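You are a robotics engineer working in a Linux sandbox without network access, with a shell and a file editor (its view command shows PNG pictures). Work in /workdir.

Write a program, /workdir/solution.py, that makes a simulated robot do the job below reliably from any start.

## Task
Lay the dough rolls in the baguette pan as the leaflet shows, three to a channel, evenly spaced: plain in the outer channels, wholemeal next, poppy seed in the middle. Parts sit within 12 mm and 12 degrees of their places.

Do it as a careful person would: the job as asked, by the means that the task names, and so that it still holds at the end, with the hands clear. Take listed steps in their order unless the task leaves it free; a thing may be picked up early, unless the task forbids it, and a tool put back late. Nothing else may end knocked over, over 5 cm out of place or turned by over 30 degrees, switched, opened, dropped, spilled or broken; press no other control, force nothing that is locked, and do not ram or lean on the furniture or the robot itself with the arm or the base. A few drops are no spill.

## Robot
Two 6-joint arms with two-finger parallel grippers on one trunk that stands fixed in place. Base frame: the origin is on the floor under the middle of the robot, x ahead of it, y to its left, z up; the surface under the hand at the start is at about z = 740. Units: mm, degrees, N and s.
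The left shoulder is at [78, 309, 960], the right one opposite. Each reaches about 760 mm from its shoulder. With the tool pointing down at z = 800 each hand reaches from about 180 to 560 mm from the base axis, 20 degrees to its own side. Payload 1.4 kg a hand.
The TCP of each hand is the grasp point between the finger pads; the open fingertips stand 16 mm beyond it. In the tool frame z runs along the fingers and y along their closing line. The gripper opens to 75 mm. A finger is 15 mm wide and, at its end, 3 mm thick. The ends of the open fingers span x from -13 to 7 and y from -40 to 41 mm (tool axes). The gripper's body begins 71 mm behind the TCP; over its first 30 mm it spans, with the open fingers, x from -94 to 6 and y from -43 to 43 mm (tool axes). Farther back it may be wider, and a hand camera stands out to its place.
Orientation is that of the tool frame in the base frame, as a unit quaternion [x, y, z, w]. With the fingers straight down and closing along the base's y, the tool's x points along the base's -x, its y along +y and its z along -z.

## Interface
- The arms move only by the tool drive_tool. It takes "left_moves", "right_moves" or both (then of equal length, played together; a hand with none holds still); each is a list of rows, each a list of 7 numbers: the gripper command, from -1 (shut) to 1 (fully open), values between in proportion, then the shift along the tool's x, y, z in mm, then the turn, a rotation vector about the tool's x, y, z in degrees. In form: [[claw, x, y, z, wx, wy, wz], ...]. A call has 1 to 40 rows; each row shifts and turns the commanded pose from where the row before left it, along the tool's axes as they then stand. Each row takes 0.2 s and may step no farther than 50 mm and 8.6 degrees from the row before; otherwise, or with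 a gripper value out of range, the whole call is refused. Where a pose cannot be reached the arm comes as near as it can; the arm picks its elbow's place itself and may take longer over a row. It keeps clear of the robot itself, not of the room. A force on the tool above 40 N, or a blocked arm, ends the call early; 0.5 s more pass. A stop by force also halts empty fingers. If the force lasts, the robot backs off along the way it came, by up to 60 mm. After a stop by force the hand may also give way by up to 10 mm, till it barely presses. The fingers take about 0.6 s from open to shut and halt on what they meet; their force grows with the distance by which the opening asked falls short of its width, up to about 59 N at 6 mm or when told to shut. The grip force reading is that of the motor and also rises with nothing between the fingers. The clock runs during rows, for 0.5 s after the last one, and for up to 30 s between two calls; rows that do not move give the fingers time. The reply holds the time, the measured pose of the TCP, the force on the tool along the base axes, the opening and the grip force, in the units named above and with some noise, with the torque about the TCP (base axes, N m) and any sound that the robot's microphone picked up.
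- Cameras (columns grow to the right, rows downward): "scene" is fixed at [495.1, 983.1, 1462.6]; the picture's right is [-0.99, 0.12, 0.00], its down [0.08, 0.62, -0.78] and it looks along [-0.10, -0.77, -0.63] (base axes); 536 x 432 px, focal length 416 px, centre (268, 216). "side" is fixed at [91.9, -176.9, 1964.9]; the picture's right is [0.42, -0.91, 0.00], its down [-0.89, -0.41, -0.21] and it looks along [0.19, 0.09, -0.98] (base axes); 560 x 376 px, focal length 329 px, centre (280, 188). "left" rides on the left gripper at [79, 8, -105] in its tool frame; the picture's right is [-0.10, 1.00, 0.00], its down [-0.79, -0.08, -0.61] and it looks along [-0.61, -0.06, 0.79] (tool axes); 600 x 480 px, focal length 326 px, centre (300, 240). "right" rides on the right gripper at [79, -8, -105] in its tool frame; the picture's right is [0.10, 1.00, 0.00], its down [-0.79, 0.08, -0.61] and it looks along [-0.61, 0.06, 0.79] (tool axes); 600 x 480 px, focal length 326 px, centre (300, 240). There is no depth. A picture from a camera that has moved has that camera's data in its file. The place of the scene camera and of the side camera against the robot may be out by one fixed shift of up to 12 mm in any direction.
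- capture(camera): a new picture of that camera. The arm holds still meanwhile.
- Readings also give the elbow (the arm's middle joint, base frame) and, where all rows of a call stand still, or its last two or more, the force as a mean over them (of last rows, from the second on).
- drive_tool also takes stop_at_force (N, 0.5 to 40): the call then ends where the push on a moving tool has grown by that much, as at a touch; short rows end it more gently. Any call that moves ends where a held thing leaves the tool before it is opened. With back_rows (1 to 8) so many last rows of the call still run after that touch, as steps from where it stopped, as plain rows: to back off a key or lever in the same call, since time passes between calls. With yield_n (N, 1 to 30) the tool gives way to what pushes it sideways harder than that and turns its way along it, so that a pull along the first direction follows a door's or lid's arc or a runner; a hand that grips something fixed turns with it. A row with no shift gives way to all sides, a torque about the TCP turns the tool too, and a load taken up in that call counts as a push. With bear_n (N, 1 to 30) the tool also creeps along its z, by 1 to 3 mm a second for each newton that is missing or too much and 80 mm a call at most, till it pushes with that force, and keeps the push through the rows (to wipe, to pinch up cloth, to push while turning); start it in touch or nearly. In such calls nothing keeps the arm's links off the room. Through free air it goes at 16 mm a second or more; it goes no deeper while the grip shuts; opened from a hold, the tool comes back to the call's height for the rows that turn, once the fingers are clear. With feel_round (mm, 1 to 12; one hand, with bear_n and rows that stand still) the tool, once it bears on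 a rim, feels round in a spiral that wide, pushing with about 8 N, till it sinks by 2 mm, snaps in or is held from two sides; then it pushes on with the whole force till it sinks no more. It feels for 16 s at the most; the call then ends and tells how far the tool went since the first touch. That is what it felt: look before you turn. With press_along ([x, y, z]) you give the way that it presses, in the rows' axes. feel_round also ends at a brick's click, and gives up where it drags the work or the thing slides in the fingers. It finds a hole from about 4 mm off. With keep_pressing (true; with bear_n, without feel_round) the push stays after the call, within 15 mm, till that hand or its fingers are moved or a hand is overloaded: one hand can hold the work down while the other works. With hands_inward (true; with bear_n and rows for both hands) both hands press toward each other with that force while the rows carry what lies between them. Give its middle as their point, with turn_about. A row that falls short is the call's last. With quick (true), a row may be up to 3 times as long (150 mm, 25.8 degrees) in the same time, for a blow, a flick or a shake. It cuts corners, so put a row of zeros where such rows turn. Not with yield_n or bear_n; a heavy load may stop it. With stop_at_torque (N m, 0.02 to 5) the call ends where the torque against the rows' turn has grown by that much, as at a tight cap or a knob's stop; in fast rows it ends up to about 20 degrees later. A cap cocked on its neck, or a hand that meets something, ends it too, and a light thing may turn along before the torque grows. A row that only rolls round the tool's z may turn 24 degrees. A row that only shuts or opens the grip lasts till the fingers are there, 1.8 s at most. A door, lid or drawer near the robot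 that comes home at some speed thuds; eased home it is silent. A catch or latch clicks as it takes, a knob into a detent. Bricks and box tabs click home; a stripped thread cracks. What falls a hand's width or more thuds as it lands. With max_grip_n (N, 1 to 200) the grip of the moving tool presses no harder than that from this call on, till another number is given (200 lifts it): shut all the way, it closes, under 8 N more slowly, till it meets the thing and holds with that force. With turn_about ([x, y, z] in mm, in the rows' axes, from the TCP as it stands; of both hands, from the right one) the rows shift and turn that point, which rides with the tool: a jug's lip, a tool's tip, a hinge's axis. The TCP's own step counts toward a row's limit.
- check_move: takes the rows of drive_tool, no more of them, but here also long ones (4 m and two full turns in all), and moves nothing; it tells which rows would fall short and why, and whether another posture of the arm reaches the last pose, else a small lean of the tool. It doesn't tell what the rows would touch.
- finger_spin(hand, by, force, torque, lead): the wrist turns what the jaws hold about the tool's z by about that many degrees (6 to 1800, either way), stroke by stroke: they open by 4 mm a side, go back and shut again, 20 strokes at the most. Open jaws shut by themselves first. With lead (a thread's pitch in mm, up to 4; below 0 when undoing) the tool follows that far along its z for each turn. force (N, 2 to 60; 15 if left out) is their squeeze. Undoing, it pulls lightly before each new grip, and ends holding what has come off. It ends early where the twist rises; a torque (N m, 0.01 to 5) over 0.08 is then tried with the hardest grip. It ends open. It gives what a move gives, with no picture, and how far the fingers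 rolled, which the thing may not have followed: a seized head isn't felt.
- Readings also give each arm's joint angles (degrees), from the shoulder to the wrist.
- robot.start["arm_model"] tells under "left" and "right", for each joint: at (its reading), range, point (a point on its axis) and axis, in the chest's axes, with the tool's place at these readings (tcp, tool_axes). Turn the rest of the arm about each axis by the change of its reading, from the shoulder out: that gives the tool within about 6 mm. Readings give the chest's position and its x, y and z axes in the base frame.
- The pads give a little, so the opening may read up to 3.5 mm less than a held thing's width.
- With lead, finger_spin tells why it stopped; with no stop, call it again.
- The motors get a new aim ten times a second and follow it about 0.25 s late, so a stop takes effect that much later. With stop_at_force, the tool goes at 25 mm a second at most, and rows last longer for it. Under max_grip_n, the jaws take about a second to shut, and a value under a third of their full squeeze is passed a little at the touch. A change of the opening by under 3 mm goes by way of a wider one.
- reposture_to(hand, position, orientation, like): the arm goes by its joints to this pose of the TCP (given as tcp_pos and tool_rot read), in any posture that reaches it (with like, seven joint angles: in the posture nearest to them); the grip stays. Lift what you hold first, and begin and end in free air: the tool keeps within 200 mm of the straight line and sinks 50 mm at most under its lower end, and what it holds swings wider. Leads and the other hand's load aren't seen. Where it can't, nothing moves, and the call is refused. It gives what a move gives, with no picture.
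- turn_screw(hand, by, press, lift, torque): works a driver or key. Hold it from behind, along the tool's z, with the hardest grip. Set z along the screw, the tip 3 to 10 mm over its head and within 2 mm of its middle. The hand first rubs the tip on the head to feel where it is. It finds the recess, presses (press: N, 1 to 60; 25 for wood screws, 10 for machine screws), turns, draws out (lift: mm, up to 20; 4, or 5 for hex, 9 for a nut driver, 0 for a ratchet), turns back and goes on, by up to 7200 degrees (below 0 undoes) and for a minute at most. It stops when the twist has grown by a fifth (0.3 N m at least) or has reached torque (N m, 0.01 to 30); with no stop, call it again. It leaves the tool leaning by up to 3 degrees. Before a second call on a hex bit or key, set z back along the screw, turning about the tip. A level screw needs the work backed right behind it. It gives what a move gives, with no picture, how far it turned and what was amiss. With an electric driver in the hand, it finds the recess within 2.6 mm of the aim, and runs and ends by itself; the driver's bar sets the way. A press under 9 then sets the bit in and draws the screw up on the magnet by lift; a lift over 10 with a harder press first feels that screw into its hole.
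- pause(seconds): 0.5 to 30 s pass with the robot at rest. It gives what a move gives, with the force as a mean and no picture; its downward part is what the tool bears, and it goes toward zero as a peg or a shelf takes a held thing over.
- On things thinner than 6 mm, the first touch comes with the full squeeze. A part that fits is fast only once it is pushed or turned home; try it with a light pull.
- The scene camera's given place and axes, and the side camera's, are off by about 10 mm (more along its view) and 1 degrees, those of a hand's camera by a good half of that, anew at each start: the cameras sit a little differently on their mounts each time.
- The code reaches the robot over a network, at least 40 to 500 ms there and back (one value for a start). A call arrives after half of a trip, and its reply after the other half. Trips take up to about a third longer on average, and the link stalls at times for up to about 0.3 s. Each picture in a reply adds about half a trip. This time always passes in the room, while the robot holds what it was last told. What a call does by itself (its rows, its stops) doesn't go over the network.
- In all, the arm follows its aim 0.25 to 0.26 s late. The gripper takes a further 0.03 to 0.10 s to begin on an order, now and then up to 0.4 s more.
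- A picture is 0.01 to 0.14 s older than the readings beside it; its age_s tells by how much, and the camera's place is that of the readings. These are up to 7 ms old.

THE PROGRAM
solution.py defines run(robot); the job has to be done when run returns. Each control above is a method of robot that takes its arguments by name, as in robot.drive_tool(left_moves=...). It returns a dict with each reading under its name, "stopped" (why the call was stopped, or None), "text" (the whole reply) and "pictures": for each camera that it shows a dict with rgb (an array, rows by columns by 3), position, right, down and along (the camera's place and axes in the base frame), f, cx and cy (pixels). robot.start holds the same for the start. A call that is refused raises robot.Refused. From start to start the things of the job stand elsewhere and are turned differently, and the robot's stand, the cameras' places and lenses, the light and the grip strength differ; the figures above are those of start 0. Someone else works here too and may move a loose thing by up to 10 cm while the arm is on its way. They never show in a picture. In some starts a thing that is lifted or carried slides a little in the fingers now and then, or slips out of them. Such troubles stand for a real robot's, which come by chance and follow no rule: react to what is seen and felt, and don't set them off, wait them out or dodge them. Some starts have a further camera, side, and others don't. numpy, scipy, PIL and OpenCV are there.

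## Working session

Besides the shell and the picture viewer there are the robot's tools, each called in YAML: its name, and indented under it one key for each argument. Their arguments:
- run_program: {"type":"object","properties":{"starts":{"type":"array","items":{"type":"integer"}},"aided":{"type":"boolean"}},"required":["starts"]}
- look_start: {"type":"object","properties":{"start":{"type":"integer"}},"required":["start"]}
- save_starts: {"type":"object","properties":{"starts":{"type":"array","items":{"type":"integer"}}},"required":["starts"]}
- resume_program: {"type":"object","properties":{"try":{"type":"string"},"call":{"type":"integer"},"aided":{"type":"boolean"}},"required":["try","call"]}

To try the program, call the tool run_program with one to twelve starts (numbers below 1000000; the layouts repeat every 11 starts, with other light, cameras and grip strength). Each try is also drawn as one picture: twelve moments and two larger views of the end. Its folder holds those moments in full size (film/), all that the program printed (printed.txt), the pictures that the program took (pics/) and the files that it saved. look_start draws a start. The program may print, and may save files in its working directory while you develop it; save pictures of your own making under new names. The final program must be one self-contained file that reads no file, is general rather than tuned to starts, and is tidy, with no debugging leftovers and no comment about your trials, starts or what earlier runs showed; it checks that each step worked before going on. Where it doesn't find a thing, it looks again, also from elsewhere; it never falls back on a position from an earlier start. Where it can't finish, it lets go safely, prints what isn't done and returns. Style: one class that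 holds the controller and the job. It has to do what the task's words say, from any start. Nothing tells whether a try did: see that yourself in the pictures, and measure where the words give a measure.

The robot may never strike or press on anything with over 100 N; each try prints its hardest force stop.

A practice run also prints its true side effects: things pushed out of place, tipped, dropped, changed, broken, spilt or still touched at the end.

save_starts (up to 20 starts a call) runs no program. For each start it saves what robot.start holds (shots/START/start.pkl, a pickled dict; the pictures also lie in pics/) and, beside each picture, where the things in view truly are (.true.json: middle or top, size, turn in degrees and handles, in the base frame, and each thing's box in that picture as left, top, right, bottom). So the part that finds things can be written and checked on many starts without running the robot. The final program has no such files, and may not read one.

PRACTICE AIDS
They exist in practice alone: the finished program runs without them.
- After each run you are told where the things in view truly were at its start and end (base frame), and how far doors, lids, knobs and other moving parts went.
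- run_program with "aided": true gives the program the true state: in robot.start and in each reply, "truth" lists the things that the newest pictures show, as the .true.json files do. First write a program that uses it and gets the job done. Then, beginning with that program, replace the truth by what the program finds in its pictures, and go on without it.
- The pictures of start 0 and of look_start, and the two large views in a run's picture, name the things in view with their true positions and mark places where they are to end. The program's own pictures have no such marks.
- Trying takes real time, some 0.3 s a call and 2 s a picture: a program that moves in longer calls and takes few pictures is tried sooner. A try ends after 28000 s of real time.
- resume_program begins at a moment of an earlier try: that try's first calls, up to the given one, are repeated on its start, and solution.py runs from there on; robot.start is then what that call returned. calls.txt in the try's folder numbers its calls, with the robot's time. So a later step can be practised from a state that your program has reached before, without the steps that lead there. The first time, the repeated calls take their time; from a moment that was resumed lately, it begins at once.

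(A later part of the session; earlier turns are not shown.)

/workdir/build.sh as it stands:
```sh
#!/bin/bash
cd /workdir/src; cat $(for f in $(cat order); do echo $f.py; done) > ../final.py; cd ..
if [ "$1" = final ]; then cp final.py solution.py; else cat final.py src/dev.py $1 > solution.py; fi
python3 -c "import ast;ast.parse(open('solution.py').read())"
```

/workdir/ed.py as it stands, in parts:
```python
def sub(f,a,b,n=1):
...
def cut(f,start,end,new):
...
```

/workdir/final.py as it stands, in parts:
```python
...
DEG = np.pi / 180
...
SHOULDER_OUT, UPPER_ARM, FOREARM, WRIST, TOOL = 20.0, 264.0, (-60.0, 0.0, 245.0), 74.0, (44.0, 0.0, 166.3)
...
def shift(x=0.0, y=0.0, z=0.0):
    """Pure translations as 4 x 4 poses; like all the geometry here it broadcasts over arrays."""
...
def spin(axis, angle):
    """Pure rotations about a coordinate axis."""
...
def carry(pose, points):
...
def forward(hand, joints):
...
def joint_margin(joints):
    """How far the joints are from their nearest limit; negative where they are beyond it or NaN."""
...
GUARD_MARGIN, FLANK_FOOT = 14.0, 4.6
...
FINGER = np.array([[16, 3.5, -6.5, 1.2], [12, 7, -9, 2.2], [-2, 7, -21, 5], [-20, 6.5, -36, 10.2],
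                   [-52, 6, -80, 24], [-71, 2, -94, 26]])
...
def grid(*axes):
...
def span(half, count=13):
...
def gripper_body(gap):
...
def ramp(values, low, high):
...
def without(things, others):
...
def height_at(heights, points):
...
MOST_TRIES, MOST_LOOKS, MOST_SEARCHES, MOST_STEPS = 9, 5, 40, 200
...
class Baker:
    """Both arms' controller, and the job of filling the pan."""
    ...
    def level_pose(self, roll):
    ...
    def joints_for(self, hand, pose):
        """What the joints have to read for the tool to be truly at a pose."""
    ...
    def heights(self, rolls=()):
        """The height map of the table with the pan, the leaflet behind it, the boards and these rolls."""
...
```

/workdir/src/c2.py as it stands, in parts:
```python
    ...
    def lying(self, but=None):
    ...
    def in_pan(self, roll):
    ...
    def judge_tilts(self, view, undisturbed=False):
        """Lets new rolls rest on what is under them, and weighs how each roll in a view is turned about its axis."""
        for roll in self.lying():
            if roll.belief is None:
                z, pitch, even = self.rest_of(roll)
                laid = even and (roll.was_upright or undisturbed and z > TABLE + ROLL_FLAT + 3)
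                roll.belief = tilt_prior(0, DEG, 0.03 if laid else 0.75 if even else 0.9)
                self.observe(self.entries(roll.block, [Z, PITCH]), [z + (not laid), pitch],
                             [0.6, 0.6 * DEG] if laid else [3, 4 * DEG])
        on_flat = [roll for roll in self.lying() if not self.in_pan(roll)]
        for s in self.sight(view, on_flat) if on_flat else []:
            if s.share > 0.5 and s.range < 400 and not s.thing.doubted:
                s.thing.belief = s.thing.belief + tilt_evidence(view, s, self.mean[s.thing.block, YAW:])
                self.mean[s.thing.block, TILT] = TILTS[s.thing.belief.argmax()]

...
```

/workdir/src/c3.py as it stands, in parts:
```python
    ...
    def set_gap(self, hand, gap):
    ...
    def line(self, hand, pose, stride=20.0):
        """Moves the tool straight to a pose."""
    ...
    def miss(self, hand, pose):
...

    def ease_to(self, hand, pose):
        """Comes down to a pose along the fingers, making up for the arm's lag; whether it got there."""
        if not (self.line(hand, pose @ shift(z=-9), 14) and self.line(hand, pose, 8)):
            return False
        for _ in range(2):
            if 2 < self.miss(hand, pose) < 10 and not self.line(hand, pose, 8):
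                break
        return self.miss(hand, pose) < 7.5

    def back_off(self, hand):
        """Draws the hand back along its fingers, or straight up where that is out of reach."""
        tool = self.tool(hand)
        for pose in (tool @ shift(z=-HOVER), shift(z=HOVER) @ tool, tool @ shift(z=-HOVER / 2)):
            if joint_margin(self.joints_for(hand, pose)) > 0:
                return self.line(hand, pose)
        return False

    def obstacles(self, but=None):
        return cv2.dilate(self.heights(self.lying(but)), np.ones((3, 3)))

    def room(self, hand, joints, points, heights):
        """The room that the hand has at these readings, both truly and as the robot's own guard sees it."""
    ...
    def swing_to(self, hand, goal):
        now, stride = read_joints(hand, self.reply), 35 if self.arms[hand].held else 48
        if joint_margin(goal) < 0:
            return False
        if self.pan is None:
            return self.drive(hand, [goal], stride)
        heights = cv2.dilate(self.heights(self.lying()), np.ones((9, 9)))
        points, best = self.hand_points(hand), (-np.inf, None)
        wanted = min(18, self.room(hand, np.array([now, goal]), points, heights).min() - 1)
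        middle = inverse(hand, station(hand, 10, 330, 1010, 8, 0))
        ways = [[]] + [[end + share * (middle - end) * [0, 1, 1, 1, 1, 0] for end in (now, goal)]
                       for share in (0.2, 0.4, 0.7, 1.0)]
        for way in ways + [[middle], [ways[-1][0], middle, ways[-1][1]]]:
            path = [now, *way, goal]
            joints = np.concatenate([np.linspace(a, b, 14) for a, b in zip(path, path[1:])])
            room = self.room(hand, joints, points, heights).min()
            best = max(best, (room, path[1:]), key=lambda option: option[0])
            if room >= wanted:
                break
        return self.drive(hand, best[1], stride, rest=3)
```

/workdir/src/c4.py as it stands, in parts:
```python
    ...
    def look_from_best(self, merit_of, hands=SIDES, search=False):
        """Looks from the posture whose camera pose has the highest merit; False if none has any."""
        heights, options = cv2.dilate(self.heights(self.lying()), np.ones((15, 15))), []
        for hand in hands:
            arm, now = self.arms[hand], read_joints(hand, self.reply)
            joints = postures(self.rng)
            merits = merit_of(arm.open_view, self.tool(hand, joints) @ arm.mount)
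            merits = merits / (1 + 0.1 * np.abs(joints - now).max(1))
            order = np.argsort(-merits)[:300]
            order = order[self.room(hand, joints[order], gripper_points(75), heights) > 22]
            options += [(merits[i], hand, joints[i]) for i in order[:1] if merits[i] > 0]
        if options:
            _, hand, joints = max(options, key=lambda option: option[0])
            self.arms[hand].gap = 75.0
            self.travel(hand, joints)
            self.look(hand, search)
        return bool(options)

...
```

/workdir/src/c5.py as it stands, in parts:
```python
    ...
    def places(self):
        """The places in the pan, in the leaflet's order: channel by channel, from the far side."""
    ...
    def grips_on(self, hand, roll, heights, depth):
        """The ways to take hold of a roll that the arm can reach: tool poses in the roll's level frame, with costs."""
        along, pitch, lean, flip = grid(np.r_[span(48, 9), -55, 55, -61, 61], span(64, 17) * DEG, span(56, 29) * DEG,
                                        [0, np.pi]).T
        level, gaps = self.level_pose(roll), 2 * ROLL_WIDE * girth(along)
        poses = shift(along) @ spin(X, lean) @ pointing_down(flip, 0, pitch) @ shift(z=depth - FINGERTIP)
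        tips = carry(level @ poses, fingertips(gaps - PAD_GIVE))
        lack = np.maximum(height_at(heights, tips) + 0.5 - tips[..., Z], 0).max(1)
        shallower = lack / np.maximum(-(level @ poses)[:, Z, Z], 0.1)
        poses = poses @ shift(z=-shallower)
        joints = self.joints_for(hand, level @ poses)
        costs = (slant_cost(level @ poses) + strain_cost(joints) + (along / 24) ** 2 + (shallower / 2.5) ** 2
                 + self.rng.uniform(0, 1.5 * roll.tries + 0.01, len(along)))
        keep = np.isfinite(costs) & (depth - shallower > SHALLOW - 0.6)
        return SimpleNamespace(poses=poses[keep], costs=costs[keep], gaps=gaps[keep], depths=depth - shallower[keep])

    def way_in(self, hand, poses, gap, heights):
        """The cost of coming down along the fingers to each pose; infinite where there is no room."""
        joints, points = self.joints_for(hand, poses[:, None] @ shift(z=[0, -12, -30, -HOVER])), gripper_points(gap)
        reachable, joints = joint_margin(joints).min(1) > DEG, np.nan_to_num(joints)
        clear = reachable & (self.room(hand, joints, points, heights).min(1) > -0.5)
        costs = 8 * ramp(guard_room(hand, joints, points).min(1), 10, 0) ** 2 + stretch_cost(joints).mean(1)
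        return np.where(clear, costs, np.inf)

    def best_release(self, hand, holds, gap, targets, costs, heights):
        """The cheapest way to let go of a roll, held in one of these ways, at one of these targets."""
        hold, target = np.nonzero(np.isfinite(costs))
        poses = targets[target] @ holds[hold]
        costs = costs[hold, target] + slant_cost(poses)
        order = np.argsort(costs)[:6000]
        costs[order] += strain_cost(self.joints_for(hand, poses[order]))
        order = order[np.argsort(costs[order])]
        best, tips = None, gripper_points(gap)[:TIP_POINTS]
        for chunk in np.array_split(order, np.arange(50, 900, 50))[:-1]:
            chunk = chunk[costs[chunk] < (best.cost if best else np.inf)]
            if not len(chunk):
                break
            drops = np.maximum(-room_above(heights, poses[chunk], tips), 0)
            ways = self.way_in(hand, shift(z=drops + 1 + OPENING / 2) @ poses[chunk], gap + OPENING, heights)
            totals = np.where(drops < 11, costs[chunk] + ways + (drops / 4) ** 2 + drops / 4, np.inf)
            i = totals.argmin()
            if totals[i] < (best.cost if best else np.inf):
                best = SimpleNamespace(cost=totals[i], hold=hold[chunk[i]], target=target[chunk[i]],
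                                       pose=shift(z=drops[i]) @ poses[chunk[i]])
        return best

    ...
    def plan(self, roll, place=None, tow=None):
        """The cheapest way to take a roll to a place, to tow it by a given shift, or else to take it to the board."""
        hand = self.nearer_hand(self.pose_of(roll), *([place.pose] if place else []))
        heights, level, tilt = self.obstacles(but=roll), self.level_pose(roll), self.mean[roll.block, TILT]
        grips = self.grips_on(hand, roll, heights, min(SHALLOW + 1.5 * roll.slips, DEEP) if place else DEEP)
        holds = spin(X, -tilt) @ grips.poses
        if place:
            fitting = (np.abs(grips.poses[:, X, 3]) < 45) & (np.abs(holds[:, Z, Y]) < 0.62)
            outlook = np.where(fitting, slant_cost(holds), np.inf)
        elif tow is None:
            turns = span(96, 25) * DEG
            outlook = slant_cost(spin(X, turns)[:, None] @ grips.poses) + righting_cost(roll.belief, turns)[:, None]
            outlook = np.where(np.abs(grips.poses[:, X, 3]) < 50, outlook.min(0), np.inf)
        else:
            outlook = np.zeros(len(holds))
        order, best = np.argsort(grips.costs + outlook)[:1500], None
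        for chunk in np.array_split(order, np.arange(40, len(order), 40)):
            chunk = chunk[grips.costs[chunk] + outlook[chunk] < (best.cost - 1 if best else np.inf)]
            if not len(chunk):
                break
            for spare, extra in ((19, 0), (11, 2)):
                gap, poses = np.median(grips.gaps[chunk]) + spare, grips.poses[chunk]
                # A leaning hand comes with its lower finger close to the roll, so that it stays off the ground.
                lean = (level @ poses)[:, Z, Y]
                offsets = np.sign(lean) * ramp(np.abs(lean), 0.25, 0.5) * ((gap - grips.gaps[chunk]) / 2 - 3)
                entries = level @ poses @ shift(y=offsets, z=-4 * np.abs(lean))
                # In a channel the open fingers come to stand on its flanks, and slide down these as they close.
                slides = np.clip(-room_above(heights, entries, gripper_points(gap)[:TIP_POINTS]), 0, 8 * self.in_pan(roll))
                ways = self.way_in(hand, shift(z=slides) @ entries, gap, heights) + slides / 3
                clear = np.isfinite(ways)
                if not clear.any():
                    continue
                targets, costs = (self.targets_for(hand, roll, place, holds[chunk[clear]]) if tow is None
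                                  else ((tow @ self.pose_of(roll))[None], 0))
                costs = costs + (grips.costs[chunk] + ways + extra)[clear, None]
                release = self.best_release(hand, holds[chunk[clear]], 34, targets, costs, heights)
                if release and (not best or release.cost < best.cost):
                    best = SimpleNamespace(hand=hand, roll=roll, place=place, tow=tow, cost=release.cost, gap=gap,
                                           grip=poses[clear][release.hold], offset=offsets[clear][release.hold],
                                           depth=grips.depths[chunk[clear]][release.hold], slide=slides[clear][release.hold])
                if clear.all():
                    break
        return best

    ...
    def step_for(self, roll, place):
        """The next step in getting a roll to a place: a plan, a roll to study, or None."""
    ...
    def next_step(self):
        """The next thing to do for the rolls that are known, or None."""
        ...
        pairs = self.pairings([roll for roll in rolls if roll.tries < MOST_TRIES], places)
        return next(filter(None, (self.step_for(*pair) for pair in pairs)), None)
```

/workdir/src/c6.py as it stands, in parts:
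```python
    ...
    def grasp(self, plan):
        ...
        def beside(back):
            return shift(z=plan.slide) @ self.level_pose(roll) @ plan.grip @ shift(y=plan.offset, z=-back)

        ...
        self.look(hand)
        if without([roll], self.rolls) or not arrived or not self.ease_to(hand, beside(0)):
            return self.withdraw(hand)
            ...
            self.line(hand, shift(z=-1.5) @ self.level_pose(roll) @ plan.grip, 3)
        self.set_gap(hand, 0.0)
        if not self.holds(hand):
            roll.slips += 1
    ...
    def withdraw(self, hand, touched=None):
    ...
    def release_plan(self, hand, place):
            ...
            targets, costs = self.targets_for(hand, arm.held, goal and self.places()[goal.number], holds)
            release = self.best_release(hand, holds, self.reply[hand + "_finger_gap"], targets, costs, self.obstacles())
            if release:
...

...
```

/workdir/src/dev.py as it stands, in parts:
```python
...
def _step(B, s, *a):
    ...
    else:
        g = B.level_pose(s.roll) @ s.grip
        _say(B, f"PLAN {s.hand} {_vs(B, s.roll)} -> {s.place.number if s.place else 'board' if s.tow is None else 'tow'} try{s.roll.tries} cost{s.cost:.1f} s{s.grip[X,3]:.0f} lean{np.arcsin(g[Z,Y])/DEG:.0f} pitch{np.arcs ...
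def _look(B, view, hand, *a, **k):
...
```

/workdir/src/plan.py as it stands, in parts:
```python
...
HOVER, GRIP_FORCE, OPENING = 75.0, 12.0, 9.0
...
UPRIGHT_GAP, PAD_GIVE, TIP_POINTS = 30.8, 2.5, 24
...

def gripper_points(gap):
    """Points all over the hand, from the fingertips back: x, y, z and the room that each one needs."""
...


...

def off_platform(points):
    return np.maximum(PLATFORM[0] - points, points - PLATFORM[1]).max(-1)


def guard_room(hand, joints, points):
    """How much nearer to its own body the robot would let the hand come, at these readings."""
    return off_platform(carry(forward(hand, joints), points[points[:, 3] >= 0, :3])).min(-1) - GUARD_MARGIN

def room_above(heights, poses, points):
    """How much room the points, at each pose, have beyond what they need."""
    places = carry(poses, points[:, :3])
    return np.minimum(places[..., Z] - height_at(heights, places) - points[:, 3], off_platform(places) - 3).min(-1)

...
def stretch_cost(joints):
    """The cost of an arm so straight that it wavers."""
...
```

```bash
cd /workdir && cat src/find.py
```

```text
# ---- Finding things anew.

def blur(image, sigma):
    return cv2.GaussianBlur(image, (0, 0), sigma)


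def in_sight(view, points):
    """The pixels of points in the room, and which of them the hand does not hide."""
    seen = carry(np.linalg.inv(view.eye), points.reshape(-1, 3)).reshape(points.shape)
    pixels = project(view, seen)
    return pixels, (sample(view.hand_mask, pixels, outside=1) == 0) & (seen[..., Z] > 30)


def find_pan(views):
    """Where the grey pan on the warm-coloured table best matches a map of the views; None if nowhere."""
    step = 5.0
    xs, ys = np.arange(-100, 1000, step), np.arange(-800, 800, step)
    points = grid(xs, ys, [TABLE + 20]).reshape(len(xs), len(ys), 3)
    total, count = 0.0, 1e-3
    for view in views:
        pixels, visible = in_sight(view, points)
        visible &= np.linalg.norm(points - view.eye[:3, 3], axis=-1) < 600
        warmth = warmth_of(sample(blur(view.rgb, 2), pixels))
        total, count = total + visible * np.clip((warmth - 0.1) / 0.06, -1, 1), count + visible
    warm = (total / count).astype(np.float32)
    cells = grid(span(400, 161), span(400, 161), [0])
    best = []
    for yaw in np.arange(-24, 25, 3) * DEG:
        x, y, _ = carry(spin(Z, -yaw), cells).T
        on_pan = (np.abs(x) < PAN_HALF[X]) & (np.abs(y) < PAN_HALF[Y])
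        around = (np.abs(x - 40) < PAN_HALF[X] + 40) & (np.abs(y) > LEAFLET_HALF) & (np.abs(y) < PAN_HALF[Y] + 60)
        pattern = np.where(on_pan, np.where(np.abs(y) > LEAFLET_HALF, -1.0, -0.2), around)
        match = cv2.filter2D(warm, -1, pattern.reshape(161, 161).astype(np.float32), borderType=cv2.BORDER_CONSTANT)
        i, j = np.unravel_index(match.argmax(), match.shape)
        best.append((match[i, j] / np.abs(pattern).sum(), xs[i], ys[j], yaw))
    merit, x, y, yaw = max(best)
    return shift(x, y, TABLE) @ spin(Z, yaw) if merit > 0.35 else None


def edge_field(view):
    """For each pixel, the direction of the edge there as a doubled angle, as long as that edge is distinct."""
    light = np.log(view.rgb.mean(-1) + 20)
    speckle = np.sqrt(blur((light - blur(light, 2)) ** 2, 2))
    logs = np.log(blur(cv2.medianBlur(view.rgb, 5), 1) + 20)
    layers = np.dstack([logs.mean(-1), 2.5 * (logs[..., 0] - logs[..., 2]), logs @ np.float32([4, -8, 4]), 2 * speckle])
    down, right = np.gradient(layers, axis=(0, 1))
    field = np.dstack([(down ** 2 - right ** 2).sum(-1), -2 * (right * down).sum(-1)])
    return blur(field, 1.5) / (blur((right ** 2 + down ** 2).sum(-1), 1.5)[..., None] + 0.025 ** 2)


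def roll_guesses(view):
    """Poses at which a roll's outline would run along edges of the picture, best first."""
    places = grid(np.arange(120, 900, 6), np.arange(-750, 750, 6), [TABLE + 21])
    rays = places - view.eye[:3, 3]
    ranges = np.linalg.norm(rays, axis=1)
    places = places[in_sight(view, places[:, None])[1][:, 0] & (ranges < 480) & (-rays[:, Z] > 0.5 * ranges)]
    if not len(places):
        return np.zeros((0, 4, 4))
    field, middles = edge_field(view), carry(np.linalg.inv(view.eye), places).astype(np.float32)
    along = np.array([-80, -75, -66, -54, -38, -14, 14, 38, 54, 66, 75, 80])
    rim = np.c_[np.r_[along, along[-2::-1]], 17.3 * np.r_[girth(along), -girth(along[-2::-1])]].astype(np.float32)
    guesses = []
    for yaw in np.arange(0, 180, 6) * DEG:
        axis = (np.array([np.cos(yaw), np.sin(yaw), 0]) @ view.eye[:3, :3]).astype(np.float32)
        across = np.cross(axis, middles)
        across /= np.linalg.norm(across, axis=1, keepdims=True)
        corners = project(view, middles[:, None] + rim[:, :1] * axis + rim[:, 1:] * across[:, None])
        pixels, (right, down) = (corners[:, 1:] + corners[:, :-1]) / 2, np.moveaxis(np.diff(corners, axis=1), -1, 0)
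        visible = sample(view.hand_mask, pixels, outside=1) == 0
        edges = sample(field, pixels)
        fit = (edges[..., 0] * (right ** 2 - down ** 2) + edges[..., 1] * 2 * right * down) / (right ** 2 + down ** 2)
        merit = (fit * visible).sum(1) / (visible.sum(1) + 3) * (visible.mean(1) > 0.7)
        guesses.append(np.c_[merit, places, np.full(len(places), yaw)][merit > 0.25])
    guesses = np.concatenate(guesses)
    _, x, y, z, yaw = guesses[np.argsort(-guesses[:, 0])].T
    return shift(x, y, z) @ spin(Z, yaw)


def kind_seen(view, pose, margin=0.0):
    """The kind of roll that the picture's colours show at a pose; None if it is too hidden or within the margin."""
    pixels, visible = in_sight(view, carry(pose, grid(span(52, 53), span(6, 7), [0])).reshape(53, 7, 3))
    rings = sample(view.rgb, pixels)[visible.all(1)]
    if len(rings) < 15:
        return None
    light, colour = rings.mean(-1), np.median(rings, axis=(0, 1))
    speckle = np.median(np.abs(light[3:] - light[:-3])) / (light.mean() + 10)
    brown = warmth_of(colour) + 0.25 * redness_of(colour) - 0.05 * np.log((colour.mean() + 1) / view.grey)
    if speckle > 0.08 - margin:
        return "poppy" if speckle > 0.08 + margin else None
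    return "wholemeal" if brown > 0.068 + margin else "plain" if brown < 0.068 - margin else None


def roll_gap(pose, other):
    """About how much room there is between the rolls at two poses; negative where they overlap."""
    along = span(66, 12)
    spines = [carry(p, along[:, None] * [1, 0, 0]) for p in (pose, other)]
    reach = ROLL_WIDE * (girth(along)[:, None] + girth(along))
    return (np.linalg.norm(spines[0][..., :, None, :] - spines[1][..., None, :, :], axis=-1) - reach).min((-1, -2))


def shared_length(poses, other):
    """The share of a roll's length, at each of these poses, that is over another roll."""
    x, y, _ = np.moveaxis(carry(np.linalg.inv(other) @ poses, grid(span(66, 12), [0], [0])), -1, 0)
    return ((np.abs(y) < 14) & (np.abs(x) < 66)).mean(-1)


def lies_on(upper, lower):
    return roll_gap(upper, shift(z=15) @ lower) < min(roll_gap(upper, lower), 0) - 8


def without(things, others):
    return [thing for thing in things if not any(thing is other for other in others)]


def whole_outline(sight):
    """Whether a roll's outline was found all round; a plain one has to fit well, as the pan's ridges look alike."""
    if sight.thing.kind == "plain" and (sight.found.mean() < 0.88 or np.abs(sight.misses).mean() > 240 / sight.range):
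        return False
    ends = [sight.found[sight.points[:, X] * side > 45] for side in (1, -1)]
    least = np.interp(sight.found.mean(), [0.72, 0.82], [0.55, 0.25])
    return sight.found.mean() > 0.72 and all(end.sum() >= max(2, least * len(end)) for end in ends)


def tilt_evidence(view, sight, turn):
    """The log-likelihood of each of TILTS, from how wide a roll looks and where its flat side shows."""
    own = sight.effects[:, 6 * sight.thing.block:][:, :5]
    normals = own[:, :3] @ pose_from([0, 0, 0, *turn[:2], 0])[:3, :3]
    reach = np.einsum("ni,tnki->tnk", normals[:, 1:], cross_sections(sight.points[:, X], TILTS)).max(-1)
    reach -= np.einsum("ni,nki->nk", normals @ spin(X, turn[2])[:3, 1:3], roll_skin(sight.points[:, X])[..., 1:]).max(-1)
    scales = np.linalg.norm(normals, axis=1)
    spread = max(2.5, 2.0 * scales.mean())
    scores = edge_scores(view, sight.thing.kind, sight.pixels, sight.normals, int(2 * spread) + 4)
    misses, strengths = nearest_edges(scores, spread)
    noise = TILT_NOISE[sight.thing.kind]
    slack = np.c_[own * spreads(1.2, [0.5, 1.0, 0])[:5], np.hypot(0.5 * noise, 0.35 * scales)] / noise
    misses, trust = (misses - reach) / noise, np.clip(strengths - 0.3, 0, 1) * 0.4
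    left = misses / 4
    for _ in range(5):
        weighted = slack * (trust / (1 + left ** 2 / 2))[..., None]
        errors = np.linalg.solve(np.eye(6) + slack.T @ weighted, np.einsum("tni,tn->ti", weighted, misses)[..., None])
        left = misses - errors[..., 0] @ slack.T
    evidence = -(trust * np.log1p(left ** 2 / 2)).sum(1) - (errors ** 2).sum((1, 2)) / 2
    evidence = np.logaddexp(evidence - evidence.max(), -7.0)
    # Slight differences may come from the light, and would add up over many views from the same side.
    return evidence - 1.3 * np.tanh(evidence / 1.5)


def tilt_prior(middle, spread, doubt):
    """A log-belief over TILTS: near the given tilt but for some doubt."""
    near = np.exp(-0.5 * (wrapped(TILTS - middle) / spread) ** 2)
    return np.log((1 - doubt) * near / near.sum() + doubt * ANY_TILT / ANY_TILT.sum())


def wrapped(angle, period=2 * np.pi):
    return (angle + period / 2) % period - period / 2


TILTS = np.arange(-180, 180, 4) * DEG
# How likely a roll is to stay lying at a tilt: small ones right themselves, and it rolls off its back onto a shoulder.
ANY_TILT = np.interp(np.abs(TILTS) / DEG, [12, 28, 128, 143, 158, 166], [0.1, 1, 1, 7, 1, 0.03])
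# Where a roll may lie, in the pan's frame.
SPOTS = grid(np.arange(-190, 400, 30), span(555, 38), [20])
SPOTS = SPOTS[(SPOTS[:, X] < LEAFLET_FOOT) | (np.abs(SPOTS[:, Y]) > LEAFLET_HALF)]
KIND_MARGIN = 0.018
TILT_NOISE = {"plain": 0.4, "wholemeal": 0.35, "poppy": 0.9}


# ---- A height map of what stands on the table.

MAP_CORNER, MAP_STEP, MAP_SHAPE = np.array([60.0, -800.0]), 1.5, (620, 1066)


def height_at(heights, points):
    cells = np.clip(np.round((points[..., :2] - MAP_CORNER) / MAP_STEP).astype(int), 0, np.array(MAP_SHAPE) - 1)
    return heights[cells[..., X], cells[..., Y]]


def stamp(heights, pose, half, profile):
    """Raises the map to profile(x, y), given in the frame of a thing at this pose, within its half sizes."""
    corners = (carry(pose, grid(span(half[X], 2), span(half[Y], 2), [0]))[:, :2] - MAP_CORNER) / MAP_STEP
    low, high = (np.clip(ends.astype(int), 0, MAP_SHAPE) for ends in (corners.min(0), corners.max(0) + 2))
    patch = heights[low[X]:high[X], low[Y]:high[Y]]
    cells = grid(np.arange(low[X], high[X]), np.arange(low[Y], high[Y])) * MAP_STEP + MAP_CORNER
    x, y = np.linalg.solve(pose[:2, :2], (cells - pose[:2, 3]).T)
    tops = np.where((np.abs(x) < half[X]) & (np.abs(y) < half[Y]), pose[Z, 3] + pose[Z, X] * x + profile(x, y), 0)
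    np.maximum(patch, tops.reshape(patch.shape), out=patch)


def roll_top(x, y):
    square = (ROLL_WIDE * girth(x)) ** 2 - y ** 2
    return np.where(square > 0, np.sqrt(np.abs(square)), -np.inf)


def resting(heights, x, y, yaw):
    """The height and pitch at which a roll comes to lie at a place, and whether the ground there is even."""
    along, slopes = span(76, 39), span(0.3, 61)
    ground = height_at(heights, carry(shift(x, y) @ spin(Z, yaw), grid(along, [-6, 0, 6], [0]))).reshape(-1, 3)
    floor = (ground - [1, 0, 1]).max(1) + np.minimum(ROLL_HIGH * girth(along), ROLL_FLAT)
    middles = (floor - slopes[:, None] * along).max(1)
    best = (middles + np.abs(slopes)).argmin()
    return middles[best], -np.arctan(slopes[best]), np.ptp(ground[5:-5]) < 2
```

```bash
cd /workdir && mkdir -p old/src9 && cp src/* old/src9/ && cat > e33.py <<'E'
from ed import *
cut('plan.py','def gripper_points(gap):','def off_platform','''def gripper_points(gaps):
    """Points all over the hand at each gap, from the fingertips back: x, y, z and the room that each one needs."""
    points = []
    for z in (16, 12, 8, 3, -2, -8, -14, -20, -28, -36, -44, -52):
        front, back, thick = (np.interp(-z, -FINGER[:, 0], column) for column in FINGER.T[1:])
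        for share in np.linspace(0, 1, 3 if z > -20 else 5):
            outer = thick + share * min(0, 2 - thick / 2)
            points += [[front + share * (back - front), side * out, z, side / 2]
                       for side in (1, -1) for out in ([outer, 0] if z > 10 else [outer])]
    points += [[x, side * 27, z, side / 2] for x, side, z in grid(np.linspace(-94, 6, 6), [1, -1], [-101, -57])]
    wrist = carry(spin(Z, np.arange(8) * np.pi / 4), grid([42], [0], [-140, -200, -260])).reshape(-1, 3) - [TOOL[X], 0, 0]
    fixed = np.r_[gripper_body(0), wrist, grid([66, 92], span(20, 3), [-120, -91])]
    x, y, z, follows = np.r_[points, np.c_[fixed, np.zeros(len(fixed))]].T
    needs = np.interp(-z, [-16, -8, 10, 57], [0, 0.5, 2.5, 4])
    return np.stack(np.broadcast_arrays(x, y + np.multiply.outer(gaps, follows), z, needs), -1)


def fingertips(gaps):
    return gripper_points(gaps)[..., :TIP_POINTS, :]


''')
sub('plan.py','''    return off_platform(carry(forward(hand, joints), points[points[:, 3] >= 0, :3])).min(-1) - GUARD_MARGIN''','''    rooms = off_platform(carry(forward(hand, joints), points[..., :3])) - GUARD_MARGIN
    return np.where(points[..., 3] >= 0, rooms, np.inf).min(-1)''')
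sub('plan.py','''    places = carry(poses, points[:, :3])
    return np.minimum(places[..., Z] - height_at(heights, places) - points[:, 3], off_platform(places) - 3).min(-1)''','''    places = carry(poses, points[..., :3])
    return np.minimum(places[..., Z] - height_at(heights, places) - points[..., 3], off_platform(places) - 3).min(-1)''')
sub('c5.py','''grid(np.r_[span(48, 9), -55, 55, -61, 61], span(64, 17) * DEG, span(56, 29) * DEG,
                                        [0, np.pi]).T''','''grid(np.r_[span(48, 9), -55, 55, -61, 61], span(64, 17) * DEG, span(60, 31) * DEG,
                                        [0, np.pi]).T''')
sub('c5.py','''        tips = carry(level @ poses, fingertips(gaps - PAD_GIVE))
        lack = np.maximum(height_at(heights, tips) + 0.5 - tips[..., Z], 0).max(1)
''','''        lack = np.maximum(-room_above(heights, level @ poses, fingertips(gaps - PAD_GIVE)), 0)
''')
cut('c5.py','    def way_in','    def best_release','''    def way_in(self, hand, poses, gaps, heights, slides=0.0):
        """The cost of coming down along the fingers to so far above each pose; infinite where there is no room."""
        way, points = poses[:, None] @ shift(z=[0, -12, -30, -HOVER]), gripper_points(np.reshape(gaps, (-1, 1)))
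        way[..., Z, 3] = np.maximum(way[..., Z, 3], (poses[:, Z, 3] + slides)[:, None])
        joints = self.joints_for(hand, way)
        reachable, joints = joint_margin(joints).min(1) > DEG, np.nan_to_num(joints)
        clear = reachable & (self.room(hand, joints, points, heights).min(1) > -0.5)
        costs = 8 * ramp(guard_room(hand, joints, points).min(1), 10, 0) ** 2 + stretch_cost(joints).mean(1)
        return np.where(clear, costs, np.inf)

''')
sub('c5.py','best, tips = None, gripper_points(gap)[:TIP_POINTS]','best, tips = None, fingertips(gap)')
cut('c5.py','''                gap, poses = np.median''','''                clear = np.isfinite(ways)''','''                gaps, poses = grips.gaps[chunk] + spare, level @ grips.poses[chunk]
                # Open fingers may come to stand on a channel's flanks or, leaning, on the ground; they slide as they shut.
                most = 8 if self.in_pan(roll) else 11 * ramp(np.abs(poses[:, Z, Y]), 0.15, 0.5)
                slides = np.clip(-room_above(ground, poses, fingertips(gaps)), 0, most)
                ways = self.way_in(hand, poses, gaps, heights, slides) + slides / 4
''')
cut('c5.py','''                    best = SimpleNamespace(hand=hand, roll=roll''','''                if clear.all''','''                    i = np.flatnonzero(clear)[release.hold]
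                    best = SimpleNamespace(hand=hand, roll=roll, place=place, tow=tow, cost=release.cost, gap=gaps[i],
                                           grip=grips.poses[chunk[i]], depth=grips.depths[chunk[i]], slide=slides[i])
''')
sub('c5.py','''        holds = spin(X, -tilt) @ grips.poses
''','''        holds, ground = spin(X, -tilt) @ grips.poses, self.obstacles([])
''')
sub('c5.py','self.obstacles(but=roll)','self.obstacles(self.lying(but=roll))')
sub('c6.py','self.obstacles())','self.obstacles(self.lying()))')
sub('c3.py','''    def obstacles(self, but=None):
        return cv2.dilate(self.heights(self.lying(but)), np.ones((3, 3)))''','''    def obstacles(self, rolls, width=3):
        return cv2.dilate(self.heights(rolls), np.ones((width, width)))''')
sub('c3.py','cv2.dilate(self.heights(self.lying()), np.ones((9, 9)))','self.obstacles(self.lying(), 9)')
sub('c4.py','cv2.dilate(self.heights(self.lying()), np.ones((15, 15)))','self.obstacles(self.lying(), 15)')
sub('c6.py','return shift(z=plan.slide) @ self.level_pose(roll) @ plan.grip @ shift(y=plan.offset, z=-back)','return self.level_pose(roll) @ plan.grip @ shift(z=-back)')
cut('c6.py','''        if without([roll], self.rolls) or not arrived or''','''        self.set_gap(hand, 0.0)
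        if not self.holds''','''        if without([roll], self.rolls) or not arrived or not self.ease_to(hand, beside(0), plan.slide):
            return self.withdraw(hand)
''')
cut('c3.py','    def ease_to','    def back_off','''    def ease_to(self, hand, pose, slide=0.0):
        """Comes down to a pose along the fingers, making up for the arm's lag; whether it got there.

        With a slide, the fingers touch down so far above the pose and stay pressing lightly."""
        aim, end = shift(z=-3 * (slide > 1)) @ pose, shift(z=slide) @ pose
        if not (self.line(hand, pose @ shift(z=-9 - slide), 14) and self.line(hand, aim, 8)):
            return False
        for _ in range(2):
            if 2 < self.miss(hand, end) < 12 and not self.line(hand, aim, 8):
                break
        return min(self.miss(hand, end), self.miss(hand, pose)) < 7.5

''')
sub('c5.py','''        return next(filter(None, (self.step_for(*pair) for pair in pairs)), None)''','''        steps = (self.step_for(*pair) for pair in pairs)
        studies = (SimpleNamespace(roll=roll, hand=None) for roll, _ in pairs if roll.looks < MOST_LOOKS)
        return next(filter(None, steps), None) or next(studies, None)''')
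sub('c2.py','[0.6, 0.6 * DEG] if laid else [3, 4 * DEG])','[0.6, 0.6 * DEG] if laid else [1.3, 2 * DEG] if even else [3, 4 * DEG])')
sub('dev.py','gap{s.gap:.0f} (','gap{s.gap:.0f} slide{s.slide:.0f} elbow{B.joints_for(s.hand, g)[2]/DEG:.0f} (')
E
python3 e33.py && ./build.sh && cat t_p.py && time python3 t_p.py 0 5 7 8 10 2>&1 | cut -c1-220 | tail -60
```

```text
exec(open('off.py').read())
BO={0:((61,429.5,2.8),(48.6,-431,-3.9)),1:((52,457.5,-5),(48,-435,1.7)),10:((37,419,-.9),(51.5,-440.5,.8)),2:((73.6,461.5,-3.5),(33.4,-467,-2)),3:((34.5,465,.5),(67,-443,-4.9)),5:((45,443,3.4),(40,-429,-1.8)),6:((72,464,2),(53,-416,.7)),8:((54,436,-2.2),(48,-466,-3.5)),9:((39.5,442.6,.1),(49.6,-427.7,-1.7))}
def world(n):
    st=pickle.load(open(f'shots/{n}/start.pkl','rb')); B=Baker(SimpleNamespace(start=st))
    T=pickle.load(open(f'runs/014_start{n}/log.pkl','rb'))[0][2]['truth']; px,py=[t for t in T if 'pan' in t['name']][0]['centre'][:2]
    B.pan=B.new_thing("pan",[px+30*(px<350),py,740,0,0,0],np.ones(6)); B.leaflet=shift(px+220,py,740); B.boards=[B.new_thing('board',[px+b[0],py+b[1],740,b[2]*DEG,0,0],np.ones(6)) for b in BO[n]]
    for t in T:
        if 'roll' in t['name']:
            x,y,z=axis_of(t); z2,p,e=resting(B.heights(),x,y,t['yaw']*DEG); tilt=t['tilt']*DEG*(t['tilt']>20)
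            B.rolls.append(B.new_thing(kind_of(t),[x,y,z if tilt else z2,t['yaw']*DEG,p,tilt],np.ones(6),tries=0,restings=0,strikes=0,looks=0,was_upright=False,doubted=False,belief=tilt_prior(tilt,2*DEG,.01)))
    return B
def told(B,p):
    T=B.level_pose(p.roll)@p.grip
    return f"{p.roll.kind[:2]}{B.mean[p.roll.block,:2].round()}>{p.place.number if p.place else 'B'} c{p.cost:.0f} s{p.grip[0,3]:.0f} l{np.arcsin(T[2,1])/DEG:.0f} p{np.arcsin(T[2,0])/DEG:.0f} d{p.depth:.0f} g{p.gap:.0f} e{B.joints_for(p.hand,T)[2]/DEG:.0f}"
if __name__=='__main__':
  for n in map(int,sys.argv[1:]):
    B=world(n); out=[]; t0=time.time(); order=[]
    for i in range(24):
        p=B.next_step()
        if not p: break
        p.roll.tries+=1
        if p.cost>9 or not p.place: out.append(told(B,p))
        if p.place: B.mean[p.roll.block]=values_of(p.place.pose); order.append(p.place.channel)
        elif p.tow is not None: m=B.mean[p.roll.block]; m[:2]+=p.tow[:2,3]; m[2],m[4],_=B.rest_of(p.roll); out[-1]+='TOW'
        else:
            T,C=B.targets_for(p.hand,p.roll,None,p.grip[None]); B.mean[p.roll.block]=values_of(T[C[0].argmin()])*[1,1,0,1,0,0]+[0,0,765.3,0,0,0]
        p.roll.belief=tilt_prior(0,2*DEG,.01)
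    r,pl=B.still_to_do(); print(n,round(time.time()-t0),''.join(map(str,order)),'; '.join(out),'LEFT',[B.mean[x.block,:2].round() for x in r],[x.number for x in pl])
Traceback (most recent call last):
  File "/workdir/t_p.py", line 19, in <module>
    p=B.next_step()
  File "<string>", line 1599, in next_step
  File "<string>", line 1597, in <genexpr>
  File "<string>", line 1583, in step_for
  File "<string>", line 1506, in plan
AttributeError: 'types.SimpleNamespace' object has no attribute 'slips'
real	0m0.919s
user	0m0.572s
sys	0m0.121s
```

```bash
cd /workdir && sed -i 's/tries=0,restings=0/tries=0,slips=0,restings=0/; s/ g{p.gap:.0f} e/ g{p.gap:.0f} sl{p.slide:.0f} e/; s/^BO={0/BO={4:((55,440,0),(55,-440,0)),7:((55,440,0),(55,-440,0)),0/' t_p.py && (python3 t_p.py 0 5 7 4 1 2 > /tmp/a.txt 2>&1 & python3 t_p.py 8 10 3 6 9 > /tmp/b.txt 2>&1; wait; cat /tmp/a.txt /tmp/b.txt | sed 's/  */ /g')
```

```text
0 4 000111222333444 wh[727. 319.]>B c29 s-27 l-32 p-14 d5 g54 sl6 e39 LEFT [] []
5 4 000111222333444 wh[742. 440.]>B c41 s-16 l-40 p-12 d3 g55 sl7 e34 LEFT [] []
Traceback (most recent call last):
 File "/workdir/t_p.py", line 17, in <module>
 B=world(n); out=[]; t0=time.time(); order=[]
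 File "/workdir/t_p.py", line 5, in world
 T=pickle.load(open(f'runs/014_start{n}/log.pkl','rb'))[0][2]['truth']; px,py=[t for t in T if 'pan' in t['name']][0]['centre'][:2]
 ~~~~^^^^^^^^^^^^^^^^^^^^^^^^^^^^^^^^^^^
FileNotFoundError: [Errno 2] No such file or directory: 'runs/014_start7/log.pkl'
8 4 000111222333444 po[689. 525.]>6 c15 s14 l28 p7 d-1 g55 sl0 e35; po[ 702. -423.]>7 c10 s-19 l-20 p22 d-1 g55 sl0 e35; wh[763. 471.]>B c50 s-22 l52 p-5 d1 g46 sl5 e39 LEFT [] []
10 4 000111222333444 po[ 774. -457.]>B c96 s21 l44 p-22 d-1 g47 sl5 e27; po[763. 244.]>B c21 s43 l8 p-43 d6 g52 sl0 e36; wh[767. 439.]>B c50 s2 l48 p-5 d1 g55 sl8 e34 LEFT [] []
3 5 000111222333444 wh[ 195. -386.]>10 c11 s-38 l20 p8 d-1 g44 sl0 e145; wh[666. 326.]>B c14 s7 l-12 p-31 d6 g47 sl0 e45 LEFT [] []
6 4 000111222333444 po[756. 384.]>B c46 s42 l24 p-36 d6 g52 sl0 e42; wh[ 709. -418.]>B c60 s-6 l28 p-28 d4 g55 sl5 e43 LEFT [] []
9 4 000111222333444 po[716. 366.]>8 c10 s-35 l8 p-35 d-1 g54 sl0 e39; pl[692. 491.]>B c10 s-18 l20 p-31 d6 g55 sl0 e36 LEFT [] []
```

```bash
cd /workdir && cat > exp15.py <<'E'

_next = Baker.next_step
def _only_far(B):
    for r in B.rolls:
        if not r.tries and B.mean[r.block, X] < 575: r.tries = 99; r.looks = 99
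    return _next(B)
Baker.next_step = _only_far
Baker.inspect = lambda B: None
E
./build.sh exp15.py
```

```text
(no output)
```

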